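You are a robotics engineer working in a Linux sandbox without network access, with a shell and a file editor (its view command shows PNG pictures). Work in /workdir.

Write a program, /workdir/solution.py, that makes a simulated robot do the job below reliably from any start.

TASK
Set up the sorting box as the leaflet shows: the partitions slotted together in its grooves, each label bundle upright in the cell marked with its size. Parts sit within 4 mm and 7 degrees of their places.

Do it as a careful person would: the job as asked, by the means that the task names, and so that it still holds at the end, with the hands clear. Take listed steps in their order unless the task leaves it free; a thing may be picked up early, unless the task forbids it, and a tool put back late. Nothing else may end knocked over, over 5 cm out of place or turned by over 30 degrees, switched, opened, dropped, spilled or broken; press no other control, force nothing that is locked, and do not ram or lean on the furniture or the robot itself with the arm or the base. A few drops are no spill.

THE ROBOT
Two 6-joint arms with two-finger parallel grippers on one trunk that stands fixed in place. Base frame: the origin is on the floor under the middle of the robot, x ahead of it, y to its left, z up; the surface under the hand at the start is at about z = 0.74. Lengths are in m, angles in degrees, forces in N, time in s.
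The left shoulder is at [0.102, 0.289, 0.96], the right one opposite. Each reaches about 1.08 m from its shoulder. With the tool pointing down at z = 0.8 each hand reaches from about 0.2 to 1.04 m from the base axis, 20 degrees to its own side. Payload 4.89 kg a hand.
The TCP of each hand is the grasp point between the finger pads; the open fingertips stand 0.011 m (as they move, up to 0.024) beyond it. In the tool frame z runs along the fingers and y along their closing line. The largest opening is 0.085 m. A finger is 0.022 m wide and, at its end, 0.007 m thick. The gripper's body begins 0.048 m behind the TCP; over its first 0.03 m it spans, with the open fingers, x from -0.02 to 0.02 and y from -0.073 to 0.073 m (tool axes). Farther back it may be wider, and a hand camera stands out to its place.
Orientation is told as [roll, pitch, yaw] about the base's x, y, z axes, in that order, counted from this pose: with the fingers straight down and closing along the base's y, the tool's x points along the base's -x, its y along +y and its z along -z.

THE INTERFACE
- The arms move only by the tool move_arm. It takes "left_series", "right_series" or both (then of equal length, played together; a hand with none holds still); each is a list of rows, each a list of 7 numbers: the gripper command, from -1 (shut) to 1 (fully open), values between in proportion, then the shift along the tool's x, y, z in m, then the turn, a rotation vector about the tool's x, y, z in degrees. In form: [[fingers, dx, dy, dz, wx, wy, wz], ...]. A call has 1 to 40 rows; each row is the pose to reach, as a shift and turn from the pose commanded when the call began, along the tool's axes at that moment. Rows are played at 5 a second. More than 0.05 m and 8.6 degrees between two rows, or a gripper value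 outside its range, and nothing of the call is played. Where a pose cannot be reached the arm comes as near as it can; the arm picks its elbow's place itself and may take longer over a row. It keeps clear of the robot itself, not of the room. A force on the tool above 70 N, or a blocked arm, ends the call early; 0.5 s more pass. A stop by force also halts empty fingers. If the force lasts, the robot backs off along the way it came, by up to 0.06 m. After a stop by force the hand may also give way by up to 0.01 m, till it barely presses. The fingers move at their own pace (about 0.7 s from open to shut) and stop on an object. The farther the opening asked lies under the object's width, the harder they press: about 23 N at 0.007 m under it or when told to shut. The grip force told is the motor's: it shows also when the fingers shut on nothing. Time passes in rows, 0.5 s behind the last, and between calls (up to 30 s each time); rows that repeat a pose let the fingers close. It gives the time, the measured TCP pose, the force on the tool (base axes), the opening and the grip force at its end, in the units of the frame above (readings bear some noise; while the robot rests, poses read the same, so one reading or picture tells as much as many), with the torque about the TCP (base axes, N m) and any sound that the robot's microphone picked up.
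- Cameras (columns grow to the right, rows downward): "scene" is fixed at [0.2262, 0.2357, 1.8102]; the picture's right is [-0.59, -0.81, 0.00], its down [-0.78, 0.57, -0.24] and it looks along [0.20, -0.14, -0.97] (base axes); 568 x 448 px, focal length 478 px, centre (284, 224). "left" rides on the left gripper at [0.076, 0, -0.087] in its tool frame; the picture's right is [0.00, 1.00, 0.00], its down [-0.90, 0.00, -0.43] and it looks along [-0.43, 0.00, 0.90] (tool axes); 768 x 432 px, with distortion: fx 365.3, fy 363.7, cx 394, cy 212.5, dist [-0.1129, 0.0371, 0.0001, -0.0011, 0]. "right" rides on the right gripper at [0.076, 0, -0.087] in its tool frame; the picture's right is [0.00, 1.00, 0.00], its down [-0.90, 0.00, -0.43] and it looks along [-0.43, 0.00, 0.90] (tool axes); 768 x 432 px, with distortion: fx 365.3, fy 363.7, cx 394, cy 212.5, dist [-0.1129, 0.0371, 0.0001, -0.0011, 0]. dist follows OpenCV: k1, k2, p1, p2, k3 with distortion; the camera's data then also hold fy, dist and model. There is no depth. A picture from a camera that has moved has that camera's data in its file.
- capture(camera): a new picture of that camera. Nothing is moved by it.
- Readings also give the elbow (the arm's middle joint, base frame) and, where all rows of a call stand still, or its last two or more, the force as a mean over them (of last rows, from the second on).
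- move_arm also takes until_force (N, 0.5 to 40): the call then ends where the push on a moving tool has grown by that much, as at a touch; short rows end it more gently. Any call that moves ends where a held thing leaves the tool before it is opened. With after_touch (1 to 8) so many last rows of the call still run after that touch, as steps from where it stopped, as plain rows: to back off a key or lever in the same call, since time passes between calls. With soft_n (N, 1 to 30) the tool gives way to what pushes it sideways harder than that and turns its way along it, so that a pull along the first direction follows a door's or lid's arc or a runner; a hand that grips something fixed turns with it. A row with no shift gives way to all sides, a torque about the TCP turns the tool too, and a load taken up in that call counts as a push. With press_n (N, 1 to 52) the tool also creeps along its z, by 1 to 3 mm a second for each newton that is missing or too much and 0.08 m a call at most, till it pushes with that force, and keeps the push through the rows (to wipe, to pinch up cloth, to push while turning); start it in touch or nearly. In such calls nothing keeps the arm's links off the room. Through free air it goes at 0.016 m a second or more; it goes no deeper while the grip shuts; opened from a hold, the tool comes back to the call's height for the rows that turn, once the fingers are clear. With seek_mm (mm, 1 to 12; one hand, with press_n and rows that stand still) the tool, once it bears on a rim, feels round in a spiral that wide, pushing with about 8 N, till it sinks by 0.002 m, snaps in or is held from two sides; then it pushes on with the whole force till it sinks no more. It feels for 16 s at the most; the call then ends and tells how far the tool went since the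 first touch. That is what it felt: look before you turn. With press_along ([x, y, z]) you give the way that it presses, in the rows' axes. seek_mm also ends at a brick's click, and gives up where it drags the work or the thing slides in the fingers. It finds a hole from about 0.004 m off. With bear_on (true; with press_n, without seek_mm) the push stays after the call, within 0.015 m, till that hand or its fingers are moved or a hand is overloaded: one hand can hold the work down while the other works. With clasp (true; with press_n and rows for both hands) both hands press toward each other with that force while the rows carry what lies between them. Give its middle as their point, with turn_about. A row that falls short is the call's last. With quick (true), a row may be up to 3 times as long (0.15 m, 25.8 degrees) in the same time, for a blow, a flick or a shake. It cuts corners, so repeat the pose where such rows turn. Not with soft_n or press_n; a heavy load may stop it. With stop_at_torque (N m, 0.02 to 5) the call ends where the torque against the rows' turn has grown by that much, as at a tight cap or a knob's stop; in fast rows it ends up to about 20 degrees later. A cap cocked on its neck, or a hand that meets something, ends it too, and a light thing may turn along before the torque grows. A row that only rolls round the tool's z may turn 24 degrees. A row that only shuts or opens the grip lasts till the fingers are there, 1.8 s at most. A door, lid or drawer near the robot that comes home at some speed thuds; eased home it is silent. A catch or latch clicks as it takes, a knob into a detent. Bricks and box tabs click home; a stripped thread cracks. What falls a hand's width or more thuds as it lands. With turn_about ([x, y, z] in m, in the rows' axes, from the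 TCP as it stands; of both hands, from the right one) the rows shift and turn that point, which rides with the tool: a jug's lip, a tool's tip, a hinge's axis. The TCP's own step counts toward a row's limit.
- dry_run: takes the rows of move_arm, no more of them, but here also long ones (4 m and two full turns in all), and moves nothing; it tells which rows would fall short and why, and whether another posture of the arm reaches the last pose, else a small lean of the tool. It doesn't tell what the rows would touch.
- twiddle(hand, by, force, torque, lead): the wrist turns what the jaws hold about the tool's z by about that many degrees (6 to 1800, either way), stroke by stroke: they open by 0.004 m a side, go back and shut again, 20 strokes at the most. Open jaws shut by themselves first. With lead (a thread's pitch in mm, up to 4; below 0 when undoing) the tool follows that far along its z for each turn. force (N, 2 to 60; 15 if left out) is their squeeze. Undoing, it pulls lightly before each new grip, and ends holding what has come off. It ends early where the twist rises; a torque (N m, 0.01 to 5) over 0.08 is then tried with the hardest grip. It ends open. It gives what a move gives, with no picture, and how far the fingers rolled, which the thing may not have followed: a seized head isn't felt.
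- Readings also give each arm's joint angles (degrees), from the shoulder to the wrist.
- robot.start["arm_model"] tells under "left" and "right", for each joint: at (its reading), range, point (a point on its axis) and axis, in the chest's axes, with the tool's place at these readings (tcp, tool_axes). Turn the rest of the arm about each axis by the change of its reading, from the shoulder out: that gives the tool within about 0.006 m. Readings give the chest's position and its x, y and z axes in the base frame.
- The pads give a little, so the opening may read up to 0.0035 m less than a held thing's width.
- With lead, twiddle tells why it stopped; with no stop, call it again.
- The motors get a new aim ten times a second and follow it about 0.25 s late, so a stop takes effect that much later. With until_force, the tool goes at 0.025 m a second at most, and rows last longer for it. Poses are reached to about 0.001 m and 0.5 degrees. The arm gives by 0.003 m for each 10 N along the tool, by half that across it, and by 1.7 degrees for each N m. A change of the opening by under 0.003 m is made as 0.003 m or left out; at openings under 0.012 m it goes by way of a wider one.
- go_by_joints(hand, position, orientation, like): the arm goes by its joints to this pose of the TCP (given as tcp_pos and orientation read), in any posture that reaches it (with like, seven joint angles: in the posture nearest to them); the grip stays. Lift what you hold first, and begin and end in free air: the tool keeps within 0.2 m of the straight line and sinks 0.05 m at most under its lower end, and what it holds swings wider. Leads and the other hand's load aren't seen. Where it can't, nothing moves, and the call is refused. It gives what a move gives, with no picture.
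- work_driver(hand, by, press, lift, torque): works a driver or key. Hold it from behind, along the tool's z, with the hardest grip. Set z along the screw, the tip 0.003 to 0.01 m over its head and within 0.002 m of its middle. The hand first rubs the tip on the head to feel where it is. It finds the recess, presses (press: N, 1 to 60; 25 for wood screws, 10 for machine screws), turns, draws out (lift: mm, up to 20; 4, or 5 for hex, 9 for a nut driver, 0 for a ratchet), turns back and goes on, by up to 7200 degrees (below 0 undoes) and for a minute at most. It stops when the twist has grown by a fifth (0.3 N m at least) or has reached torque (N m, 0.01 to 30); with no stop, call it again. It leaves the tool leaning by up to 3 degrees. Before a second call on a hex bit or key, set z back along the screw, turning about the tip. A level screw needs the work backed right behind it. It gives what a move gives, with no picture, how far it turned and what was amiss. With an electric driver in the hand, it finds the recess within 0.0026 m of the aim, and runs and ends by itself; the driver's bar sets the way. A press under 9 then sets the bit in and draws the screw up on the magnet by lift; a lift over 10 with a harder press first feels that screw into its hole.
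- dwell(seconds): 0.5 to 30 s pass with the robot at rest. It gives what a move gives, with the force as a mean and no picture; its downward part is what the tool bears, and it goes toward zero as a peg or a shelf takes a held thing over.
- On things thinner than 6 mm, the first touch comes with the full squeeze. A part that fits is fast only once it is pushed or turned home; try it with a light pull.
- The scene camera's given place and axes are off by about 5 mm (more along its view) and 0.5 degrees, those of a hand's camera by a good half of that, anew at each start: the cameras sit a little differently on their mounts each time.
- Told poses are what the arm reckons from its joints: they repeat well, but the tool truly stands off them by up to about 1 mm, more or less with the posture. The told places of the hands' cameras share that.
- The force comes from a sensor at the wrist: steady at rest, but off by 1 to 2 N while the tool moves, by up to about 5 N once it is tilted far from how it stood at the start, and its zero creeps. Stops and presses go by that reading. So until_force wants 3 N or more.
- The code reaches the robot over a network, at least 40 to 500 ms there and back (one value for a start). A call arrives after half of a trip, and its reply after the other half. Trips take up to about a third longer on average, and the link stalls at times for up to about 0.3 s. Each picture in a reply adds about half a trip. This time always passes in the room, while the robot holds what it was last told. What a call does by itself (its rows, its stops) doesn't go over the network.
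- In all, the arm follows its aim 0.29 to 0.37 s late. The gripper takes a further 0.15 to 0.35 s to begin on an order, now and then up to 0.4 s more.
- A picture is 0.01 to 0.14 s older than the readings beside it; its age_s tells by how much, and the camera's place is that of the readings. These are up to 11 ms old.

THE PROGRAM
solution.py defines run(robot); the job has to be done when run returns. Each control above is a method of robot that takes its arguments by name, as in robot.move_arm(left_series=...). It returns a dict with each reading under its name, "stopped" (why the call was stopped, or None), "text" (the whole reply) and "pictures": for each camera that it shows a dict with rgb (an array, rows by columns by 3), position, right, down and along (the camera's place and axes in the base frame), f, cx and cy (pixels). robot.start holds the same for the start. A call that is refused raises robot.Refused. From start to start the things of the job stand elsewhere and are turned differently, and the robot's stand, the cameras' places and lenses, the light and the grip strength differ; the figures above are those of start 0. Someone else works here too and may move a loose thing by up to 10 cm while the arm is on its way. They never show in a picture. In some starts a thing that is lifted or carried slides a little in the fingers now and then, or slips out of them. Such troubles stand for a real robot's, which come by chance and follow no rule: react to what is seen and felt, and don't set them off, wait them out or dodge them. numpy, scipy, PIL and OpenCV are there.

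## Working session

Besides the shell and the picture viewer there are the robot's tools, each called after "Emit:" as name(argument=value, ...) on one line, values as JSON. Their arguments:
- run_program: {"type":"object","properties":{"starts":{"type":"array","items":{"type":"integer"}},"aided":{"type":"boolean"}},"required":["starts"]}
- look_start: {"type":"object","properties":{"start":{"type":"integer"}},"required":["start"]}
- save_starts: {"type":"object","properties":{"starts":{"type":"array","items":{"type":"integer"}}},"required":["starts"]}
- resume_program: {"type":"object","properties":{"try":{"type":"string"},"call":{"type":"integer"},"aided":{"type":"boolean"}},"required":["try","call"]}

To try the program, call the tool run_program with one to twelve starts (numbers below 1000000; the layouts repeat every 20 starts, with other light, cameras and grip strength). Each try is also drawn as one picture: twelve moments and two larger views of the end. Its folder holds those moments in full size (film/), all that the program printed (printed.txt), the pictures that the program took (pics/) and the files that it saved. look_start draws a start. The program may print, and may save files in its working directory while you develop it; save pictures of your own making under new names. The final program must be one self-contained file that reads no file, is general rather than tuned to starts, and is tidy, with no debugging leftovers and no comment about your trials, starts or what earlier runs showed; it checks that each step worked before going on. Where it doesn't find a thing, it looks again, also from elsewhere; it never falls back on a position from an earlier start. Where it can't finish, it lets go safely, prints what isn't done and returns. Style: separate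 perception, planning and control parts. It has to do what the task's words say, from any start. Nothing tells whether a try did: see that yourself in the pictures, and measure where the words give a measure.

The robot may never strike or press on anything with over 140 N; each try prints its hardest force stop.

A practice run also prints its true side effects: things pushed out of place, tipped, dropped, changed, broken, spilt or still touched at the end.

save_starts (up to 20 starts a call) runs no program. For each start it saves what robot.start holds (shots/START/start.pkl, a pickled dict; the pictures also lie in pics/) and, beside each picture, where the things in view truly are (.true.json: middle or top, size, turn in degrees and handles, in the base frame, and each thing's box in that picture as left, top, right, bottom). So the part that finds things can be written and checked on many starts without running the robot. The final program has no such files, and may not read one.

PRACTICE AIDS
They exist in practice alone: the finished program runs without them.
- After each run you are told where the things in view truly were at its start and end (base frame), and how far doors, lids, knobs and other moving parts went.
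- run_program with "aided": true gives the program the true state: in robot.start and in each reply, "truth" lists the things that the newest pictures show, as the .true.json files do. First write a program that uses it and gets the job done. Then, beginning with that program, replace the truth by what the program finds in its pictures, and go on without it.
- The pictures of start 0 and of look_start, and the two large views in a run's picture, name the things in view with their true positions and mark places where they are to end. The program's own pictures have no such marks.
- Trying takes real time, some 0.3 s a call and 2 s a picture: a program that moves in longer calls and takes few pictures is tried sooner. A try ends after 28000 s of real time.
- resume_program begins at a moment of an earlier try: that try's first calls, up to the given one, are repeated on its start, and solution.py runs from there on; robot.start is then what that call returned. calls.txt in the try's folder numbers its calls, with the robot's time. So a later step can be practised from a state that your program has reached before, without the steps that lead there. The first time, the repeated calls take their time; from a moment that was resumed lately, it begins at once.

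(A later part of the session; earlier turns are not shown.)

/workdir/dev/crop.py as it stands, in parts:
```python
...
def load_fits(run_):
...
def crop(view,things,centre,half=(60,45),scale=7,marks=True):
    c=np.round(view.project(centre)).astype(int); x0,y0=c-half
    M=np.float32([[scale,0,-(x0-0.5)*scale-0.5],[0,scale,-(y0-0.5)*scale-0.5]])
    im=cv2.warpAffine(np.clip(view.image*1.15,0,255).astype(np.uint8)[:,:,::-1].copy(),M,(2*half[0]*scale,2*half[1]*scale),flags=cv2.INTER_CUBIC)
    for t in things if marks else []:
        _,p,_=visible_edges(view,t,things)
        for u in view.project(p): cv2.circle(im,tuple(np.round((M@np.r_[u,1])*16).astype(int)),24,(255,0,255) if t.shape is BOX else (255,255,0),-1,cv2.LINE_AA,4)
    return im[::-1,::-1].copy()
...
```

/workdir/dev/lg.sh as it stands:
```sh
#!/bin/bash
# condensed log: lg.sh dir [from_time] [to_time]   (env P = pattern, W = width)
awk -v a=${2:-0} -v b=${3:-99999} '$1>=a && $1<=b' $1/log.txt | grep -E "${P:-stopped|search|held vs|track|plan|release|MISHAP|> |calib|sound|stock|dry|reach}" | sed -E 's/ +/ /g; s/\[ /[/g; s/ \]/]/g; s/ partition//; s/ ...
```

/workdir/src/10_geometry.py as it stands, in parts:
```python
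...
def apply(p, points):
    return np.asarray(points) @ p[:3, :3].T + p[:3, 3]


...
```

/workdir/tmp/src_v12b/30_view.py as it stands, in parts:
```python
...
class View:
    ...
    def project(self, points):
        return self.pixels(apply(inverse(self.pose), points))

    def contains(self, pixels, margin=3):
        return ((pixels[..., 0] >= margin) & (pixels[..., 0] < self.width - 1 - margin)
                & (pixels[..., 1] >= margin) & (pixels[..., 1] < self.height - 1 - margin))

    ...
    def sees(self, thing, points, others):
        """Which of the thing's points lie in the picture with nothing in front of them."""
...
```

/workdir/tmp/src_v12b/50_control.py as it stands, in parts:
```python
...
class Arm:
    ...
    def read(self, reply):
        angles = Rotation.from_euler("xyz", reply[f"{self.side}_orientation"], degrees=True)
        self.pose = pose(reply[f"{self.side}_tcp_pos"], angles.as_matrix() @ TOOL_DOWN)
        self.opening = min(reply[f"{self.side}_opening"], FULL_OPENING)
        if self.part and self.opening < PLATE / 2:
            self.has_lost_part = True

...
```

Emit:
run_program(starts=[302,303,304,306,307,309,311,313,315,316,317,318])

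```text
start 302: the program ran to its end; ended at 907 s after 415 calls; force stops 0; side effects: none; picture: runs/027_start302/film.png
truly, at the start (base frame, m): long partition middle [0.605, 0.168, 0.766], turned -90.0 degrees; cross partition middle [0.53, 0.168, 0.77], turned -90.0 degrees; cross partition middle [0.455, 0.168, 0.77], turned -90.0 degrees; label bundle middle [0.702, -0.166, 0.755], turned 106.0 degrees; label bundle middle [0.534, -0.138, 0.773], turned 148.0 degrees; label bundle middle [0.626, -0.053, 0.773], turned 123.0 degrees; label bundle middle [0.39, 0.092, 0.773], turned -171.0 degrees; label bundle middle [0.648, 0.102, 0.773], turned -60.0 degrees; label bundle middle [0.347, -0.233, 0.755], turned -56.0 degrees; red t-shirt middle [0.686, -0.377, 0.767], its own corners (two of the hem, then the upper outer ends) [[0.775, -0.358, 0.746], [0.704, -0.299, 0.759], [0.63, -0.29, 0.755], [0.721, -0.479, 0.745]], the middle of its top edge [0.578, -0.345, 0.758], 24% lying open; shirt tray middle [0.57, -0.385, 0.76], turned -90.0 degrees; yellow t-shirt middle [0.46, -0.377, 0.766], its own corners (two of the hem, then the upper outer ends) [[0.516, -0.332, 0.76], [0.514, -0.364, 0.745], [0.457, -0.349, 0.745], [0.514, -0.481, 0.745]], the middle of its top edge [0.426, -0.393, 0.748], 23% lying open; folded teal t-shirt middle [0.535, 0.386, 0.77], turned -89.0 degrees; folded teal t-shirt middle [0.541, 0.392, 0.75], turned -91.0 degrees; sorting box leaflet middle [0.811, 0.074, 0.873], turned -93.0 degrees; label feeder middle [0.676, -0.635, 0.777], turned -90.0 degrees
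truly, at the end (base frame, m): long partition middle [0.529, 0.006, 0.778], turned -90.0 degrees; cross partition middle [0.529, 0.03, 0.782], turned 1.0 degrees; cross partition middle [0.529, -0.018, 0.782], turned 0.0 degrees; label bundle middle [0.547, 0.054, 0.785], turned -89.0 degrees; label bundle middle [0.547, 0.006, 0.785], turned -90.0 degrees; label bundle middle [0.548, -0.042, 0.785], turned -90.0 degrees; label bundle middle [0.512, 0.054, 0.785], turned -90.0 degrees; label bundle middle [0.512, 0.006, 0.785], turned -90.0 degrees; label bundle middle [0.512, -0.043, 0.785], turned -90.0 degrees
All parts are in their places.
calls 415 pics 108 cpu 95

start 303: the program ran to its end; ended at 937 s after 391 calls; force stops 0; side effects: none; picture: runs/027_start303/film.png
truly, at the start (base frame, m): long partition middle [0.505, 0.068, 0.766], turned -90.0 degrees; cross partition middle [0.43, 0.068, 0.77], turned -90.0 degrees; cross partition middle [0.355, 0.068, 0.77], turned -90.0 degrees; label bundle middle [0.515, -0.047, 0.773], turned 48.0 degrees; label bundle middle [0.247, -0.138, 0.755], turned -126.0 degrees; label bundle middle [0.435, -0.225, 0.773], turned -92.0 degrees; label bundle middle [0.539, -0.179, 0.773], turned 115.0 degrees; label bundle middle [0.458, -0.329, 0.773], turned -176.0 degrees; label bundle middle [0.286, -0.031, 0.773], turned 97.0 degrees; red t-shirt middle [0.586, -0.477, 0.767], its own corners (two of the hem, then the upper outer ends) [[0.675, -0.458, 0.746], [0.604, -0.399, 0.759], [0.53, -0.39, 0.755], [0.621, -0.579, 0.745]], the middle of its top edge [0.478, -0.445, 0.758], 24% lying open; sorting box leaflet middle [0.742, -0.111, 0.873], turned -96.0 degrees; folded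 teal t-shirt middle [0.435, 0.286, 0.77], turned -89.0 degrees; folded teal t-shirt middle [0.441, 0.292, 0.75], turned -91.0 degrees; shirt tray middle [0.47, -0.485, 0.76], turned -90.0 degrees; sorting box middle [0.43, -0.095, 0.772], turned -90.0 degrees; sorting board middle [0.425, -0.09, 0.749], turned -90.0 degrees
truly, at the end (base frame, m): long partition middle [0.429, -0.095, 0.778], turned -90.0 degrees; cross partition middle [0.429, -0.119, 0.782], turned 0.0 degrees; cross partition middle [0.429, -0.071, 0.782], turned 0.0 degrees; label bundle middle [0.447, -0.047, 0.785], turned -90.0 degrees; label bundle middle [0.447, -0.095, 0.785], turned -90.0 degrees; label bundle middle [0.448, -0.144, 0.785], turned -90.0 degrees; label bundle middle [0.41, -0.047, 0.785], turned -90.0 degrees; label bundle middle [0.411, -0.095, 0.785], turned -90.0 degrees; label bundle middle [0.412, -0.143, 0.785], turned -91.0 degrees
Trying again: the fingers have missed the bundle M.
All parts are in their places.
calls 391 pics 106 cpu 94

start 304: the program ran to its end; ended at 1123 s after 487 calls; force stops 0; side effects: none; picture: runs/027_start304/film.png
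truly, at the start (base frame, m): long partition middle [0.505, 0.168, 0.766], turned -90.0 degrees; cross partition middle [0.43, 0.168, 0.77], turned -90.0 degrees; cross partition middle [0.355, 0.168, 0.77], turned -90.0 degrees; label bundle middle [0.545, 0.032, 0.773], turned 156.0 degrees; label bundle middle [0.558, -0.157, 0.773], turned 108.0 degrees; label bundle middle [0.502, -0.223, 0.773], turned 72.0 degrees; label bundle middle [0.416, -0.124, 0.773], turned 89.0 degrees; label bundle middle [0.234, -0.21, 0.755], turned -69.0 degrees; label bundle middle [0.316, -0.003, 0.773], turned 59.0 degrees; red t-shirt middle [0.585, -0.378, 0.767], its own corners (two of the hem, then the upper outer ends) [[0.674, -0.358, 0.746], [0.604, -0.299, 0.759], [0.53, -0.29, 0.755], [0.62, -0.479, 0.745]], the middle of its top edge [0.478, -0.345, 0.758], 24% lying open; shirt tray middle [0.47, -0.385, 0.76], turned -90.0 degrees; yellow t-shirt middle [0.36, -0.377, 0.766], its own corners (two of the hem, then the upper outer ends) [[0.416, -0.332, 0.76], [0.413, -0.364, 0.745], [0.357, -0.349, 0.745], [0.414, -0.481, 0.745]], the middle of its top edge [0.326, -0.393, 0.748], 23% lying open; sorting box leaflet middle [0.711, 0.041, 0.873], turned -94.0 degrees; folded teal t-shirt middle [0.435, 0.386, 0.77], turned -89.0 degrees; folded teal t-shirt middle [0.441, 0.391, 0.75], turned -91.0 degrees; sorting box middle [0.43, 0.005, 0.772], turned -90.0 degrees
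truly, at the end (base frame, m): long partition middle [0.428, 0.006, 0.778], turned -89.0 degrees; cross partition middle [0.428, -0.019, 0.782], turned 1.0 degrees; cross partition middle [0.427, 0.03, 0.782], turned 1.0 degrees; label bundle middle [0.445, 0.054, 0.785], turned -89.0 degrees; label bundle middle [0.445, 0.005, 0.785], turned -89.0 degrees; label bundle middle [0.447, -0.042, 0.785], turned -90.0 degrees; label bundle middle [0.409, 0.053, 0.785], turned -89.0 degrees; label bundle middle [0.41, 0.005, 0.785], turned -89.0 degrees; label bundle middle [0.41, -0.043, 0.785], turned -88.0 degrees
Trying again: the left cross partition has slipped out of the fingers.
Trying again: the left cross partition has slipped out of the fingers.
Trying again: the bundle L has slipped out of the fingers.
Trying again: the fingers have missed the bundle XXL.
All parts are in their places.
calls 487 pics 126 cpu 139

start 306: the program ran to its end; ended at 692 s after 317 calls; force stops 0; side effects: none; picture: runs/027_start306/film.png
truly, at the start (base frame, m): long partition middle [0.555, 0.168, 0.766], turned -90.0 degrees; cross partition middle [0.48, 0.168, 0.77], turned -90.0 degrees; cross partition middle [0.405, 0.168, 0.77], turned -90.0 degrees; label bundle middle [0.321, -0.032, 0.77], turned -48.0 degrees; label bundle middle [0.349, -0.16, 0.773], turned 116.0 degrees; label bundle middle [0.595, -0.018, 0.773], turned 98.0 degrees; label bundle middle [0.465, -0.104, 0.773], turned -175.0 degrees; label bundle middle [0.597, 0.118, 0.773], turned 174.0 degrees; label bundle middle [0.569, -0.175, 0.773], turned -1.0 degrees; red t-shirt middle [0.636, -0.377, 0.767], its own corners (two of the hem, then the upper outer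 ends) [[0.725, -0.358, 0.746], [0.654, -0.299, 0.759], [0.58, -0.29, 0.755], [0.671, -0.479, 0.745]], the middle of its top edge [0.528, -0.345, 0.758], 24% lying open; shirt tray middle [0.52, -0.385, 0.76], turned -90.0 degrees; sorting box middle [0.48, 0.005, 0.772], turned -90.0 degrees; folded teal t-shirt middle [0.485, 0.386, 0.77], turned -89.0 degrees; sorting board middle [0.475, 0.01, 0.749], turned -90.0 degrees; yellow t-shirt middle [0.41, -0.377, 0.766], its own corners (two of the hem, then the upper outer ends) [[0.466, -0.332, 0.76], [0.464, -0.364, 0.745], [0.407, -0.349, 0.745], [0.464, -0.481, 0.745]], the middle of its top edge [0.376, -0.393, 0.748], 23% lying open; folded teal t-shirt middle [0.491, 0.392, 0.75], turned -91.0 degrees
truly, at the end (base frame, m): long partition middle [0.479, 0.005, 0.778], turned -90.0 degrees; cross partition middle [0.479, -0.019, 0.782], turned 0.0 degrees; cross partition middle [0.479, 0.028, 0.782], turned 0.0 degrees; label bundle middle [0.498, 0.051, 0.785], turned -90.0 degrees; label bundle middle [0.497, 0.005, 0.785], turned -90.0 degrees; label bundle middle [0.497, -0.044, 0.785], turned -90.0 degrees; label bundle middle [0.461, 0.053, 0.785], turned -91.0 degrees; label bundle middle [0.462, 0.005, 0.785], turned -88.0 degrees; label bundle middle [0.461, -0.044, 0.785], turned -90.0 degrees
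All parts are in their places.
calls 317 pics 94 cpu 78

start 307: the program ran to its end; ended at 677 s after 315 calls; force stops 0; side effects: none; picture: runs/027_start307/film.png
truly, at the start (base frame, m): long partition middle [0.555, 0.218, 0.766], turned -90.0 degrees; cross partition middle [0.48, 0.218, 0.77], turned -90.0 degrees; cross partition middle [0.405, 0.218, 0.77], turned -90.0 degrees; label bundle middle [0.345, -0.043, 0.773], turned -91.0 degrees; label bundle middle [0.572, -0.096, 0.773], turned 111.0 degrees; label bundle middle [0.4, -0.075, 0.773], turned 53.0 degrees; label bundle middle [0.353, 0.179, 0.773], turned -61.0 degrees; label bundle middle [0.366, 0.095, 0.773], turned -133.0 degrees; label bundle middle [0.556, 0.063, 0.773], turned 101.0 degrees; sorting box leaflet middle [0.76, 0.036, 0.873], turned -98.0 degrees; sorting box middle [0.48, 0.055, 0.772], turned -90.0 degrees; red t-shirt middle [0.635, -0.328, 0.767], its own corners (two of the hem, then the upper outer ends) [[0.724, -0.308, 0.746], [0.654, -0.249, 0.759], [0.58, -0.24, 0.755], [0.67, -0.429, 0.745]], the middle of its top edge [0.528, -0.295, 0.758], 24% lying open; folded teal t-shirt middle [0.485, 0.436, 0.77], turned -89.0 degrees; sorting board middle [0.475, 0.06, 0.749], turned -90.0 degrees; folded teal t-shirt middle [0.491, 0.441, 0.75], turned -91.0 degrees; shirt tray middle [0.52, -0.335, 0.76], turned -90.0 degrees
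truly, at the end (base frame, m): long partition middle [0.48, 0.055, 0.778], turned -90.0 degrees; cross partition middle [0.48, 0.031, 0.782], turned 0.0 degrees; cross partition middle [0.48, 0.079, 0.782], turned 0.0 degrees; label bundle middle [0.498, 0.102, 0.785], turned -90.0 degrees; label bundle middle [0.498, 0.055, 0.785], turned -90.0 degrees; label bundle middle [0.498, 0.006, 0.785], turned -90.0 degrees; label bundle middle [0.462, 0.103, 0.785], turned -90.0 degrees; label bundle middle [0.462, 0.055, 0.785], turned -90.0 degrees; label bundle middle [0.462, 0.007, 0.785], turned -93.0 degrees
All parts are in their places.
calls 315 pics 94 cpu 84

start 309: the program ran to its end; ended at 735 s after 344 calls; force stops 0; side effects: none; picture: runs/027_start309/film.png
truly, at the start (base frame, m): long partition middle [0.505, 0.168, 0.766], turned -90.0 degrees; cross partition middle [0.43, 0.168, 0.77], turned -90.0 degrees; cross partition middle [0.355, 0.168, 0.77], turned -90.0 degrees; label bundle middle [0.336, -0.164, 0.773], turned -10.0 degrees; label bundle middle [0.269, -0.036, 0.769], turned 14.0 degrees; label bundle middle [0.51, -0.018, 0.773], turned 95.0 degrees; label bundle middle [0.276, -0.1, 0.771], turned 144.0 degrees; label bundle middle [0.551, 0.056, 0.773], turned 95.0 degrees; label bundle middle [0.414, -0.186, 0.773], turned 148.0 degrees; sorting box leaflet middle [0.708, 0.063, 0.873], turned -95.0 degrees; folded teal t-shirt middle [0.435, 0.386, 0.77], turned -89.0 degrees; red t-shirt middle [0.585, -0.378, 0.767], its own corners (two of the hem, then the upper outer ends) [[0.674, -0.358, 0.746], [0.604, -0.299, 0.759], [0.53, -0.29, 0.755], [0.62, -0.479, 0.745]], the middle of its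 top edge [0.478, -0.345, 0.758], 24% lying open; folded teal t-shirt middle [0.441, 0.391, 0.75], turned -91.0 degrees; shirt tray middle [0.47, -0.385, 0.76], turned -90.0 degrees; yellow t-shirt middle [0.36, -0.377, 0.766], its own corners (two of the hem, then the upper outer ends) [[0.416, -0.332, 0.76], [0.413, -0.364, 0.745], [0.357, -0.349, 0.745], [0.414, -0.481, 0.745]], the middle of its top edge [0.326, -0.393, 0.748], 23% lying open; sorting box middle [0.43, 0.005, 0.772], turned -90.0 degrees
truly, at the end (base frame, m): long partition middle [0.429, 0.005, 0.778], turned -90.0 degrees; cross partition middle [0.428, -0.019, 0.782], turned 0.0 degrees; cross partition middle [0.429, 0.029, 0.782], turned 0.0 degrees; label bundle middle [0.447, 0.053, 0.785], turned -90.0 degrees; label bundle middle [0.446, 0.005, 0.785], turned -90.0 degrees; label bundle middle [0.445, -0.043, 0.785], turned -90.0 degrees; label bundle middle [0.411, 0.053, 0.785], turned -89.0 degrees; label bundle middle [0.411, 0.004, 0.785], turned -89.0 degrees; label bundle middle [0.41, -0.043, 0.785], turned -90.0 degrees
Trying again: the bundle XL has slipped out of the fingers.
All parts are in their places.
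calls 344 pics 102 cpu 93

start 311: the program ran to its end; ended at 675 s after 312 calls; force stops 0; side effects: none; picture: runs/027_start311/film.png
truly, at the start (base frame, m): long partition middle [0.605, 0.118, 0.766], turned -90.0 degrees; cross partition middle [0.53, 0.118, 0.77], turned -90.0 degrees; cross partition middle [0.455, 0.118, 0.77], turned -90.0 degrees; label bundle middle [0.658, -0.038, 0.773], turned 127.0 degrees; label bundle middle [0.485, -0.266, 0.773], turned -173.0 degrees; label bundle middle [0.368, -0.08, 0.77], turned 25.0 degrees; label bundle middle [0.398, -0.218, 0.773], turned 117.0 degrees; label bundle middle [0.438, -0.011, 0.773], turned 52.0 degrees; label bundle middle [0.63, -0.24, 0.773], turned -145.0 degrees; sorting box middle [0.53, -0.045, 0.772], turned -90.0 degrees; sorting board middle [0.525, -0.04, 0.749], turned -90.0 degrees; red t-shirt middle [0.686, -0.427, 0.767], its own corners (two of the hem, then the upper outer ends) [[0.775, -0.408, 0.746], [0.704, -0.349, 0.759], [0.63, -0.34, 0.755], [0.721, -0.529, 0.745]], the middle of its top edge [0.578, -0.395, 0.758], 24% lying open; yellow t-shirt middle [0.46, -0.427, 0.766], its own corners (two of the hem, then the upper outer ends) [[0.516, -0.382, 0.76], [0.514, -0.414, 0.745], [0.457, -0.399, 0.745], [0.514, -0.531, 0.745]], the middle of its top edge [0.426, -0.443, 0.748], 23% lying open; shirt tray middle [0.57, -0.435, 0.76], turned -90.0 degrees; folded teal t-shirt middle [0.535, 0.336, 0.77], turned -89.0 degrees; sorting box leaflet middle [0.845, -0.051, 0.873], turned -92.0 degrees
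truly, at the end (base frame, m): long partition middle [0.528, -0.045, 0.778], turned -90.0 degrees; cross partition middle [0.529, -0.069, 0.782], turned 0.0 degrees; cross partition middle [0.528, -0.021, 0.782], turned 0.0 degrees; label bundle middle [0.546, 0.003, 0.785], turned -89.0 degrees; label bundle middle [0.546, -0.044, 0.785], turned -90.0 degrees; label bundle middle [0.546, -0.093, 0.785], turned -90.0 degrees; label bundle middle [0.51, 0.005, 0.785], turned -89.0 degrees; label bundle middle [0.51, -0.046, 0.785], turned -89.0 degrees; label bundle middle [0.511, -0.092, 0.785], turned -90.0 degrees
All parts are in their places.
calls 312 pics 94 cpu 78

start 313: the program ran to its end; ended at 1142 s after 446 calls; force stops 0; side effects: none; picture: runs/027_start313/film.png
truly, at the start (base frame, m): long partition middle [0.555, 0.168, 0.766], turned -90.0 degrees; cross partition middle [0.48, 0.168, 0.77], turned -90.0 degrees; cross partition middle [0.405, 0.168, 0.77], turned -90.0 degrees; label bundle middle [0.407, -0.222, 0.773], turned -43.0 degrees; label bundle middle [0.587, -0.047, 0.773], turned 31.0 degrees; label bundle middle [0.576, -0.119, 0.773], turned -93.0 degrees; label bundle middle [0.347, -0.115, 0.773], turned -112.0 degrees; label bundle middle [0.497, -0.175, 0.773], turned -50.0 degrees; label bundle middle [0.324, 0.05, 0.77], turned -52.0 degrees; sorting box middle [0.48, 0.005, 0.772], turned -90.0 degrees; sorting board middle [0.475, 0.01, 0.749], turned -90.0 degrees; sorting box leaflet middle [0.741, 0.054, 0.873], turned -89.0 degrees; folded teal t-shirt middle [0.485, 0.386, 0.77], turned -89.0 degrees; folded teal t-shirt middle [0.491, 0.391, 0.75], turned -91.0 degrees; red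 t-shirt middle [0.635, -0.378, 0.767], its own corners (two of the hem, then the upper outer ends) [[0.724, -0.358, 0.746], [0.654, -0.299, 0.759], [0.58, -0.29, 0.755], [0.67, -0.479, 0.745]], the middle of its top edge [0.528, -0.345, 0.758], 24% lying open; shirt tray middle [0.52, -0.385, 0.76], turned -90.0 degrees
truly, at the end (base frame, m): long partition middle [0.479, 0.006, 0.778], turned -89.0 degrees; cross partition middle [0.479, -0.018, 0.782], turned 1.0 degrees; cross partition middle [0.478, 0.03, 0.782], turned 1.0 degrees; label bundle middle [0.496, 0.054, 0.785], turned -89.0 degrees; label bundle middle [0.497, 0.006, 0.785], turned -89.0 degrees; label bundle middle [0.497, -0.042, 0.785], turned -89.0 degrees; label bundle middle [0.46, 0.053, 0.785], turned -89.0 degrees; label bundle middle [0.461, 0.005, 0.785], turned -89.0 degrees; label bundle middle [0.461, -0.042, 0.785], turned -89.0 degrees
Trying again: the long partition does not go in.
Trying again: the fingers have missed the bundle M.
Trying again: the bundle XL has slipped out of the fingers.
All parts are in their places.
calls 446 pics 146 cpu 141

start 315: the program ran to its end; ended at 811 s after 340 calls; force stops 0; side effects: none; picture: runs/027_start315/film.png
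truly, at the start (base frame, m): long partition middle [0.505, 0.168, 0.766], turned -90.0 degrees; cross partition middle [0.43, 0.168, 0.77], turned -90.0 degrees; cross partition middle [0.355, 0.168, 0.77], turned -90.0 degrees; label bundle middle [0.554, 0.151, 0.773], turned -117.0 degrees; label bundle middle [0.554, -0.199, 0.773], turned -72.0 degrees; label bundle middle [0.308, -0.006, 0.773], turned -87.0 degrees; label bundle middle [0.392, 0.126, 0.773], turned -178.0 degrees; label bundle middle [0.52, -0.001, 0.773], turned -115.0 degrees; label bundle middle [0.537, -0.064, 0.773], turned 95.0 degrees; folded teal t-shirt middle [0.435, 0.386, 0.77], turned -89.0 degrees; folded teal t-shirt middle [0.441, 0.391, 0.75], turned -91.0 degrees; red t-shirt middle [0.585, -0.378, 0.767], its own corners (two of the hem, then the upper outer ends) [[0.674, -0.358, 0.746], [0.604, -0.299, 0.759], [0.53, -0.29, 0.755], [0.62, -0.479, 0.745]], the middle of its top edge [0.478, -0.345, 0.758], 24% lying open; shirt tray middle [0.47, -0.385, 0.76], turned -90.0 degrees; yellow t-shirt middle [0.36, -0.377, 0.766], its own corners (two of the hem, then the upper outer ends) [[0.416, -0.332, 0.76], [0.413, -0.364, 0.745], [0.357, -0.349, 0.745], [0.414, -0.481, 0.745]], the middle of its top edge [0.326, -0.393, 0.748], 23% lying open; sorting box leaflet middle [0.747, -0.012, 0.873], turned -77.0 degrees; sorting box middle [0.43, 0.005, 0.772], turned -90.0 degrees
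truly, at the end (base frame, m): long partition middle [0.428, 0.006, 0.778], turned -89.0 degrees; cross partition middle [0.429, -0.018, 0.782], turned 0.0 degrees; cross partition middle [0.428, 0.03, 0.782], turned 1.0 degrees; label bundle middle [0.446, 0.054, 0.785], turned -89.0 degrees; label bundle middle [0.447, 0.006, 0.785], turned -89.0 degrees; label bundle middle [0.446, -0.042, 0.785], turned -89.0 degrees; label bundle middle [0.41, 0.054, 0.785], turned -90.0 degrees; label bundle middle [0.411, 0.006, 0.785], turned -87.0 degrees; label bundle middle [0.41, -0.042, 0.785], turned -87.0 degrees
Trying again: the fingers have missed the bundle L.
All parts are in their places.
calls 340 pics 102 cpu 93

start 316: the program ran to its end; ended at 741 s after 313 calls; force stops 0; side effects: none; picture: runs/027_start316/film.png
truly, at the start (base frame, m): long partition middle [0.555, 0.218, 0.766], turned -90.0 degrees; cross partition middle [0.48, 0.218, 0.77], turned -90.0 degrees; cross partition middle [0.405, 0.218, 0.77], turned -90.0 degrees; label bundle middle [0.57, 0.061, 0.773], turned 29.0 degrees; label bundle middle [0.368, 0.14, 0.773], turned -114.0 degrees; label bundle middle [0.582, -0.096, 0.773], turned -41.0 degrees; label bundle middle [0.322, -0.176, 0.77], turned 180.0 degrees; label bundle middle [0.443, -0.138, 0.773], turned -83.0 degrees; label bundle middle [0.59, -0.007, 0.773], turned 7.0 degrees; red t-shirt middle [0.635, -0.328, 0.767], its own corners (two of the hem, then the upper outer ends) [[0.724, -0.308, 0.746], [0.654, -0.249, 0.759], [0.58, -0.24, 0.755], [0.67, -0.429, 0.745]], the middle of its top edge [0.528, -0.295, 0.758], 24% lying open; folded teal t-shirt middle [0.485, 0.436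, 0.77], turned -89.0 degrees; shirt tray middle [0.52, -0.335, 0.76], turned -90.0 degrees; sorting box leaflet middle [0.756, 0.077, 0.873], turned -92.0 degrees; folded teal t-shirt middle [0.491, 0.441, 0.75], turned -91.0 degrees; yellow t-shirt middle [0.41, -0.327, 0.766], its own corners (two of the hem, then the upper outer ends) [[0.466, -0.282, 0.76], [0.463, -0.314, 0.745], [0.407, -0.299, 0.745], [0.464, -0.431, 0.745]], the middle of its top edge [0.376, -0.343, 0.748], 23% lying open; sorting box middle [0.48, 0.055, 0.772], turned -90.0 degrees
truly, at the end (base frame, m): long partition middle [0.478, 0.055, 0.778], turned -89.0 degrees; cross partition middle [0.479, 0.031, 0.782], turned 1.0 degrees; cross partition middle [0.478, 0.079, 0.782], turned 0.0 degrees; label bundle middle [0.497, 0.103, 0.785], turned -90.0 degrees; label bundle middle [0.496, 0.055, 0.785], turned -90.0 degrees; label bundle middle [0.496, 0.007, 0.785], turned -90.0 degrees; label bundle middle [0.46, 0.103, 0.785], turned -91.0 degrees; label bundle middle [0.46, 0.056, 0.785], turned -90.0 degrees; label bundle middle [0.46, 0.007, 0.785], turned -88.0 degrees
All parts are in their places.
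calls 313 pics 94 cpu 79

start 317: the program ran to its end; ended at 794 s after 355 calls; force stops 0; side effects: none; picture: runs/027_start317/film.png
truly, at the start (base frame, m): long partition middle [0.555, 0.168, 0.766], turned -90.0 degrees; cross partition middle [0.48, 0.168, 0.77], turned -90.0 degrees; cross partition middle [0.405, 0.168, 0.77], turned -90.0 degrees; label bundle middle [0.484, -0.204, 0.773], turned -19.0 degrees; label bundle middle [0.424, -0.206, 0.773], turned -110.0 degrees; label bundle middle [0.593, 0.029, 0.773], turned 59.0 degrees; label bundle middle [0.353, 0.069, 0.773], turned 148.0 degrees; label bundle middle [0.298, -0.188, 0.755], turned 117.0 degrees; label bundle middle [0.449, -0.144, 0.773], turned 31.0 degrees; red t-shirt middle [0.635, -0.378, 0.767], its own corners (two of the hem, then the upper outer ends) [[0.724, -0.358, 0.746], [0.654, -0.299, 0.759], [0.58, -0.29, 0.755], [0.67, -0.479, 0.745]], the middle of its top edge [0.528, -0.345, 0.758], 24% lying open; shirt tray middle [0.52, -0.385, 0.76], turned -90.0 degrees; folded teal t-shirt middle [0.485, 0.386, 0.77], turned -89.0 degrees; sorting box leaflet middle [0.771, 0.012, 0.873], turned -102.0 degrees; folded teal t-shirt middle [0.491, 0.391, 0.75], turned -91.0 degrees; yellow t-shirt middle [0.41, -0.377, 0.766], its own corners (two of the hem, then the upper outer ends) [[0.466, -0.332, 0.76], [0.463, -0.364, 0.745], [0.407, -0.349, 0.745], [0.464, -0.481, 0.745]], the middle of its top edge [0.376, -0.393, 0.748], 23% lying open; sorting box middle [0.48, 0.005, 0.772], turned -90.0 degrees
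truly, at the end (base frame, m): long partition middle [0.479, 0.006, 0.778], turned -90.0 degrees; cross partition middle [0.478, -0.018, 0.782], turned 0.0 degrees; cross partition middle [0.478, 0.029, 0.782], turned 0.0 degrees; label bundle middle [0.497, 0.052, 0.785], turned -90.0 degrees; label bundle middle [0.497, 0.005, 0.785], turned -89.0 degrees; label bundle middle [0.497, -0.043, 0.785], turned -90.0 degrees; label bundle middle [0.46, 0.054, 0.785], turned -91.0 degrees; label bundle middle [0.461, 0.005, 0.785], turned -90.0 degrees; label bundle middle [0.461, -0.042, 0.785], turned -90.0 degrees
All parts are in their places.
calls 355 pics 98 cpu 84

start 318: the program ran to its end; ended at 726 s after 354 calls; force stops 0; side effects: none; picture: runs/027_start318/film.png
truly, at the start (base frame, m): long partition middle [0.555, 0.168, 0.766], turned -90.0 degrees; cross partition middle [0.48, 0.168, 0.77], turned -90.0 degrees; cross partition middle [0.405, 0.168, 0.77], turned -90.0 degrees; label bundle middle [0.546, -0.225, 0.773], turned 2.0 degrees; label bundle middle [0.476, -0.187, 0.773], turned -4.0 degrees; label bundle middle [0.347, -0.061, 0.773], turned -138.0 degrees; label bundle middle [0.565, 0.018, 0.773], turned -76.0 degrees; label bundle middle [0.591, -0.085, 0.773], turned -82.0 degrees; label bundle middle [0.375, -0.192, 0.773], turned -130.0 degrees; red t-shirt middle [0.635, -0.378, 0.767], its own corners (two of the hem, then the upper outer ends) [[0.724, -0.358, 0.746], [0.654, -0.299, 0.759], [0.58, -0.29, 0.755], [0.67, -0.479, 0.745]], the middle of its top edge [0.528, -0.345, 0.758], 24% lying open; shirt tray middle [0.52, -0.385, 0.76], turned -90.0 degrees; yellow t-shirt middle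 [0.41, -0.377, 0.766], its own corners (two of the hem, then the upper outer ends) [[0.466, -0.332, 0.76], [0.463, -0.364, 0.745], [0.407, -0.349, 0.745], [0.464, -0.481, 0.745]], the middle of its top edge [0.376, -0.393, 0.748], 23% lying open; sorting box middle [0.48, 0.005, 0.772], turned -90.0 degrees; sorting board middle [0.475, 0.01, 0.749], turned -90.0 degrees; folded teal t-shirt middle [0.485, 0.386, 0.77], turned -89.0 degrees; folded teal t-shirt middle [0.491, 0.391, 0.75], turned -91.0 degrees
truly, at the end (base frame, m): long partition middle [0.48, 0.005, 0.778], turned -90.0 degrees; cross partition middle [0.48, -0.019, 0.782], turned 0.0 degrees; cross partition middle [0.479, 0.029, 0.782], turned 0.0 degrees; label bundle middle [0.497, 0.053, 0.785], turned -89.0 degrees; label bundle middle [0.498, 0.005, 0.785], turned -90.0 degrees; label bundle middle [0.498, -0.043, 0.785], turned -90.0 degrees; label bundle middle [0.462, 0.052, 0.785], turned -91.0 degrees; label bundle middle [0.462, 0.005, 0.785], turned -89.0 degrees; label bundle middle [0.462, -0.044, 0.785], turned -88.0 degrees
Trying again: the bundle M has slipped out of the fingers.
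All parts are in their places.
calls 354 pics 110 cpu 96
```

```bash
cd /workdir; P="STOP|stopped|held vs|MISHAP|> |calib|follow box" W=150 dev/lg.sh runs/027_start313 0 330 | head -75
```

```text
 9.2 follow box q1.09 [0.1 -0.2 0.] [0. -0. -0.]
 44.7 calibrate True fix [3.6 1.1 1.4] [-0.1 -0.2 0.1] box [479.3 5.3 748.6] [0. -0.1 -90.] (np.float64(0.9789455060155697), 5652)
 92.5 follow box q1.08 [0.1 -0. 0.] [0. -0. 0.]
 92.5 calibrate True fix [-2.5 -0.1 -4.2] [0.1 0.2 -0.] box [479.2 5.3 748.6] [0. -0.1 -89.9] (np.float64(0.8783068783068783), 567)
 92.5 > fetch long
 92.5 > look_at long
 111.2 > pick left long
 129.5 > insert
 143.6 follow box q0.83 [-0.1 0.1 0.] [0. -0. 0.]
 143.6 held vs seat True [1.3 0.1 47.5] [-0.2 3.1 0.1] dbg3
 150.7 follow box q0.82 [0.1 -0.1 0.] [0. -0. 0.]
 150.7 held vs seat True [-0.8 0.3 33.4] [0.1 3.2 -0.1] dbg4
 156.7 #52 l rows 7 feel at [480.3 5.1 835.7] off [1. 0.1 -3.2] [-0.2 -1.1 -0.] op 2.7 F [0.5 1. 0.4] j7 -59 STOP6 force on the tool changed by as muc
 156.7 follow box q0.85 [0.3 -0.1 0.] [0. 0. 0.]
 156.7 held vs seat True [-0.7 -0.1 30.6] [0.1 1.4 0.1] dbg5
 164.9 follow box q0.84 [0. 0.3 0.] [0. -0. -0.]
 164.9 held vs seat True [1.3 0.4 47.8] [0.4 3. -0.1] dbg6
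 171.6 follow box q0.83 [0. 0.1 0.] [0. -0. -0.]
 171.6 held vs seat True [0.5 -0.1 34.2] [-0.1 3.4 0.] dbg7
 177.3 #62 l rows 7 feel at [480.3 4.8 835.7] off [1.4 0. -3.4] [-0.1 -1.4 -0.] op 2.7 F [0.3 1.3 0.8] j7 -59 STOP6 force on the tool changed by as mu
 177.3 follow box q0.82 [0.1 0.2 0.] [0. 0. -0.1]
 177.3 held vs seat True [0.4 0. 30.2] [-0.3 1.7 -0.1] dbg8
 185.2 follow box q0.86 [-0. -0. 0.] [0. 0. -0.]
 185.2 held vs seat True [-2. -0.1 48.] [-0.1 2.9 -0.1] dbg9
 191.9 follow box q0.83 [-0. 0.1 0.] [0. 0. 0.]
 191.9 held vs seat True [-3.4 -0.2 33.8] [-0.1 3.7 0.1] dbg10
 197.5 #72 l rows 7 feel at [480.9 2.7 837.] off [1.6 0.5 -4.8] [0. -1.6 -0.] op 2.7 F [0.5 -0.5 1.7] j7 -59 STOP5 force on the tool changed by as muc
 197.5 follow box q0.84 [0.1 0.1 0.] [0. -0. -0.]
 197.5 held vs seat True [-2.8 -0.4 32.] [0.1 1.8 0.] dbg11
 205.5 follow box q0.85 [0.1 -0.3 0.] [0. -0. 0.]
 205.5 held vs seat True [1.5 0.8 47.2] [-0.1 2.5 -0.1] dbg12
 211.8 #79 l rows 11 feel at [479.6 8.2 840.7] off [-1.8 -0.6 -1.7] [-0.2 1. -0.] op 2.7 F [0.5 -0.6 1.1] j7 -59 STOP10 force on the tool changed by a
 211.8 follow box q0.83 [-0.1 -0.1 0.] [-0. -0. 0.]
 211.8 held vs seat True [1.8 0.4 35.5] [-0.2 2.4 0.1] dbg13
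 219.6 follow box q0.86 [0.2 0.1 0.] [0. -0. -0.1]
 219.6 held vs seat True [-4.2 -0.2 47.8] [0.3 3.1 0.2] dbg14
 226.3 follow box q0.82 [-0.2 0. 0.] [0. 0. 0.]
 226.3 held vs seat True [-2.6 0.4 33.8] [0.3 3.3 0.1] dbg15
 231.6 #89 l rows 7 feel at [480.6 2.9 837.5] off [1.1 0.4 -5.3] [-0.2 -1.6 0.] op 2.7 F [0.4 -0.3 1.2] j7 -58 STOP5 force on the tool changed by as m
 231.6 follow box q0.84 [0.3 -0.1 0.] [0. -0. -0.1]
 231.6 held vs seat True [-2.8 -0.2 32.] [0. 1.7 0.] dbg16
 239.9 follow box q0.83 [0.1 0.1 0.] [0. -0. 0.]
 239.9 held vs seat True [3.8 0.2 47.3] [0.1 2. -0.] dbg17
 246.3 #96 l rows 12 feel at [480.3 10.9 841.8] off [-1.1 0.1 -2.8] [-0. 0.9 -0.1] op 2.7 F [0.2 -0.3 0.6] j7 -59 STOP11 force on the tool changed by 
 246.3 follow box q0.83 [-0. 0.1 0.] [0. -0. -0.]
 246.3 held vs seat True [4.4 -0.1 36.4] [-0. 2.4 0.1] dbg18
 252.0 MISHAP the long does not go in
 252.0 > recover
 259.6 > survey
 298.6 follow box q1.00 [0.2 0. 0.] [-0. 0. -0.]
 298.6 > insert
 327.0 follow box q0.86 [-0.1 -0.1 0.] [0. -0. -0.]
 327.0 held vs seat True [-1.3 -0. 44.4] [0.1 3.2 -0.2] dbg20
```

```bash
cd /workdir && cat > dev/t37.py <<'E'
# both ends of the held long partition at some times: t37.py RUN t...
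exec(open('/workdir/dev/crop.py').read().split("if __name__")[0])
F,build=load_fits(sys.argv[1]); rows=[]
for t in map(float,sys.argv[2:]):
    fs=[f for f in F if abs(f['t']-t)<0.06 and f['name']!='box']; f=max(fs,key=lambda f:f['q'])
    views,_,found,others=build(f); row=[]
    for v in views:
        for e in (-1,1):
            c=apply(found.pose,X*e*0.072+Z*0.004)
            if v is views[0] and not v.sees(found,c[None]+Z*0.03,others)[0] and not v.contains(v.project(c)): continue
            row+=[crop(v,[found]+others,c,(24,24),7,m) for m in (False,True)]
    rows.append(np.hstack(row[:6]))
cv2.imwrite('tmp/v.png',np.clip(np.vstack(rows)*1.25,0,255).astype(np.uint8))
E
python dev/t37.py runs/027_start313 150.7 156.7 177.3; P="feel|held vs" W=170 dev/lg.sh runs/027_start313 143 158;  P="feel|held vs" W=170 dev/lg.sh runs/027_start313 327 400 | head -20
```

```text
 143.6 #46 l rows 8 feel at [479.8 7.3 852.5] off [-0.1 0.7 0.4] [-0. 0.2 0.1] op 2.7 F [0.2 -0.2 -0.1] j7 -60 
 143.6 held vs seat True [1.3 0.1 47.5] [-0.2 3.1 0.1] dbg3
 150.7 #49 l rows 12 feel at [480. 6.6 838.8] off [-0.3 -0. -0.3] [-0.2 -0. -0.1] op 2.7 F [0.6 0.1 -0.3] j7 -60 
 150.7 held vs seat True [-0.8 0.3 33.4] [0.1 3.2 -0.1] dbg4
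 156.7 #52 l rows 7 feel at [480.3 5.1 835.7] off [1. 0.1 -3.2] [-0.2 -1.1 -0.] op 2.7 F [0.5 1. 0.4] j7 -59 STOP6 force on the tool changed by as much
 156.7 held vs seat True [-0.7 -0.1 30.6] [0.1 1.4 0.1] dbg5
 327.0 #125 l rows 8 feel at [480.2 6.8 853.5] off [0.3 0. -0.1] [0.1 -0.1 0.] op 2.7 F [0.8 -0.5 0.3] j7 -60 
 327.0 held vs seat True [-1.3 -0. 44.4] [0.1 3.2 -0.2] dbg20
 334.3 #128 l rows 12 feel at [479.6 8.7 842.8] off [-0.3 -0.5 -0.2] [0.1 -0.1 0.2] op 2.7 F [0.4 -1.8 0.9] j7 -60 
 334.3 held vs seat True [0.8 0.5 33.7] [0.1 3.3 -0.2] dbg21
 340.4 #131 l rows 7 feel at [479.9 5.5 836.1] off [-0.4 -0.2 0.] [-0.1 -0.1 -0.] op 2.7 F [0.2 0.2 0.5] j7 -58 
 340.4 held vs seat True [0. 0.5 27.1] [-0. -0.1 -0.4] dbg22
 347.5 #134 l rows 12 feel at [480. 5.5 808.7] off [-0.1 -0.4 -0.7] [-0. 0.1 -0.1] op 2.7 F [0.9 -0.1 2.2] j7 -58 
 383.9 #150 l rows 11 feel at [404.6 168.2 808.2] off [-0.1 0.3 -0.1] [-0.1 0.1 -0.1] op 23.2 F [0.5 -0.2 0.2] j7 -72 
```

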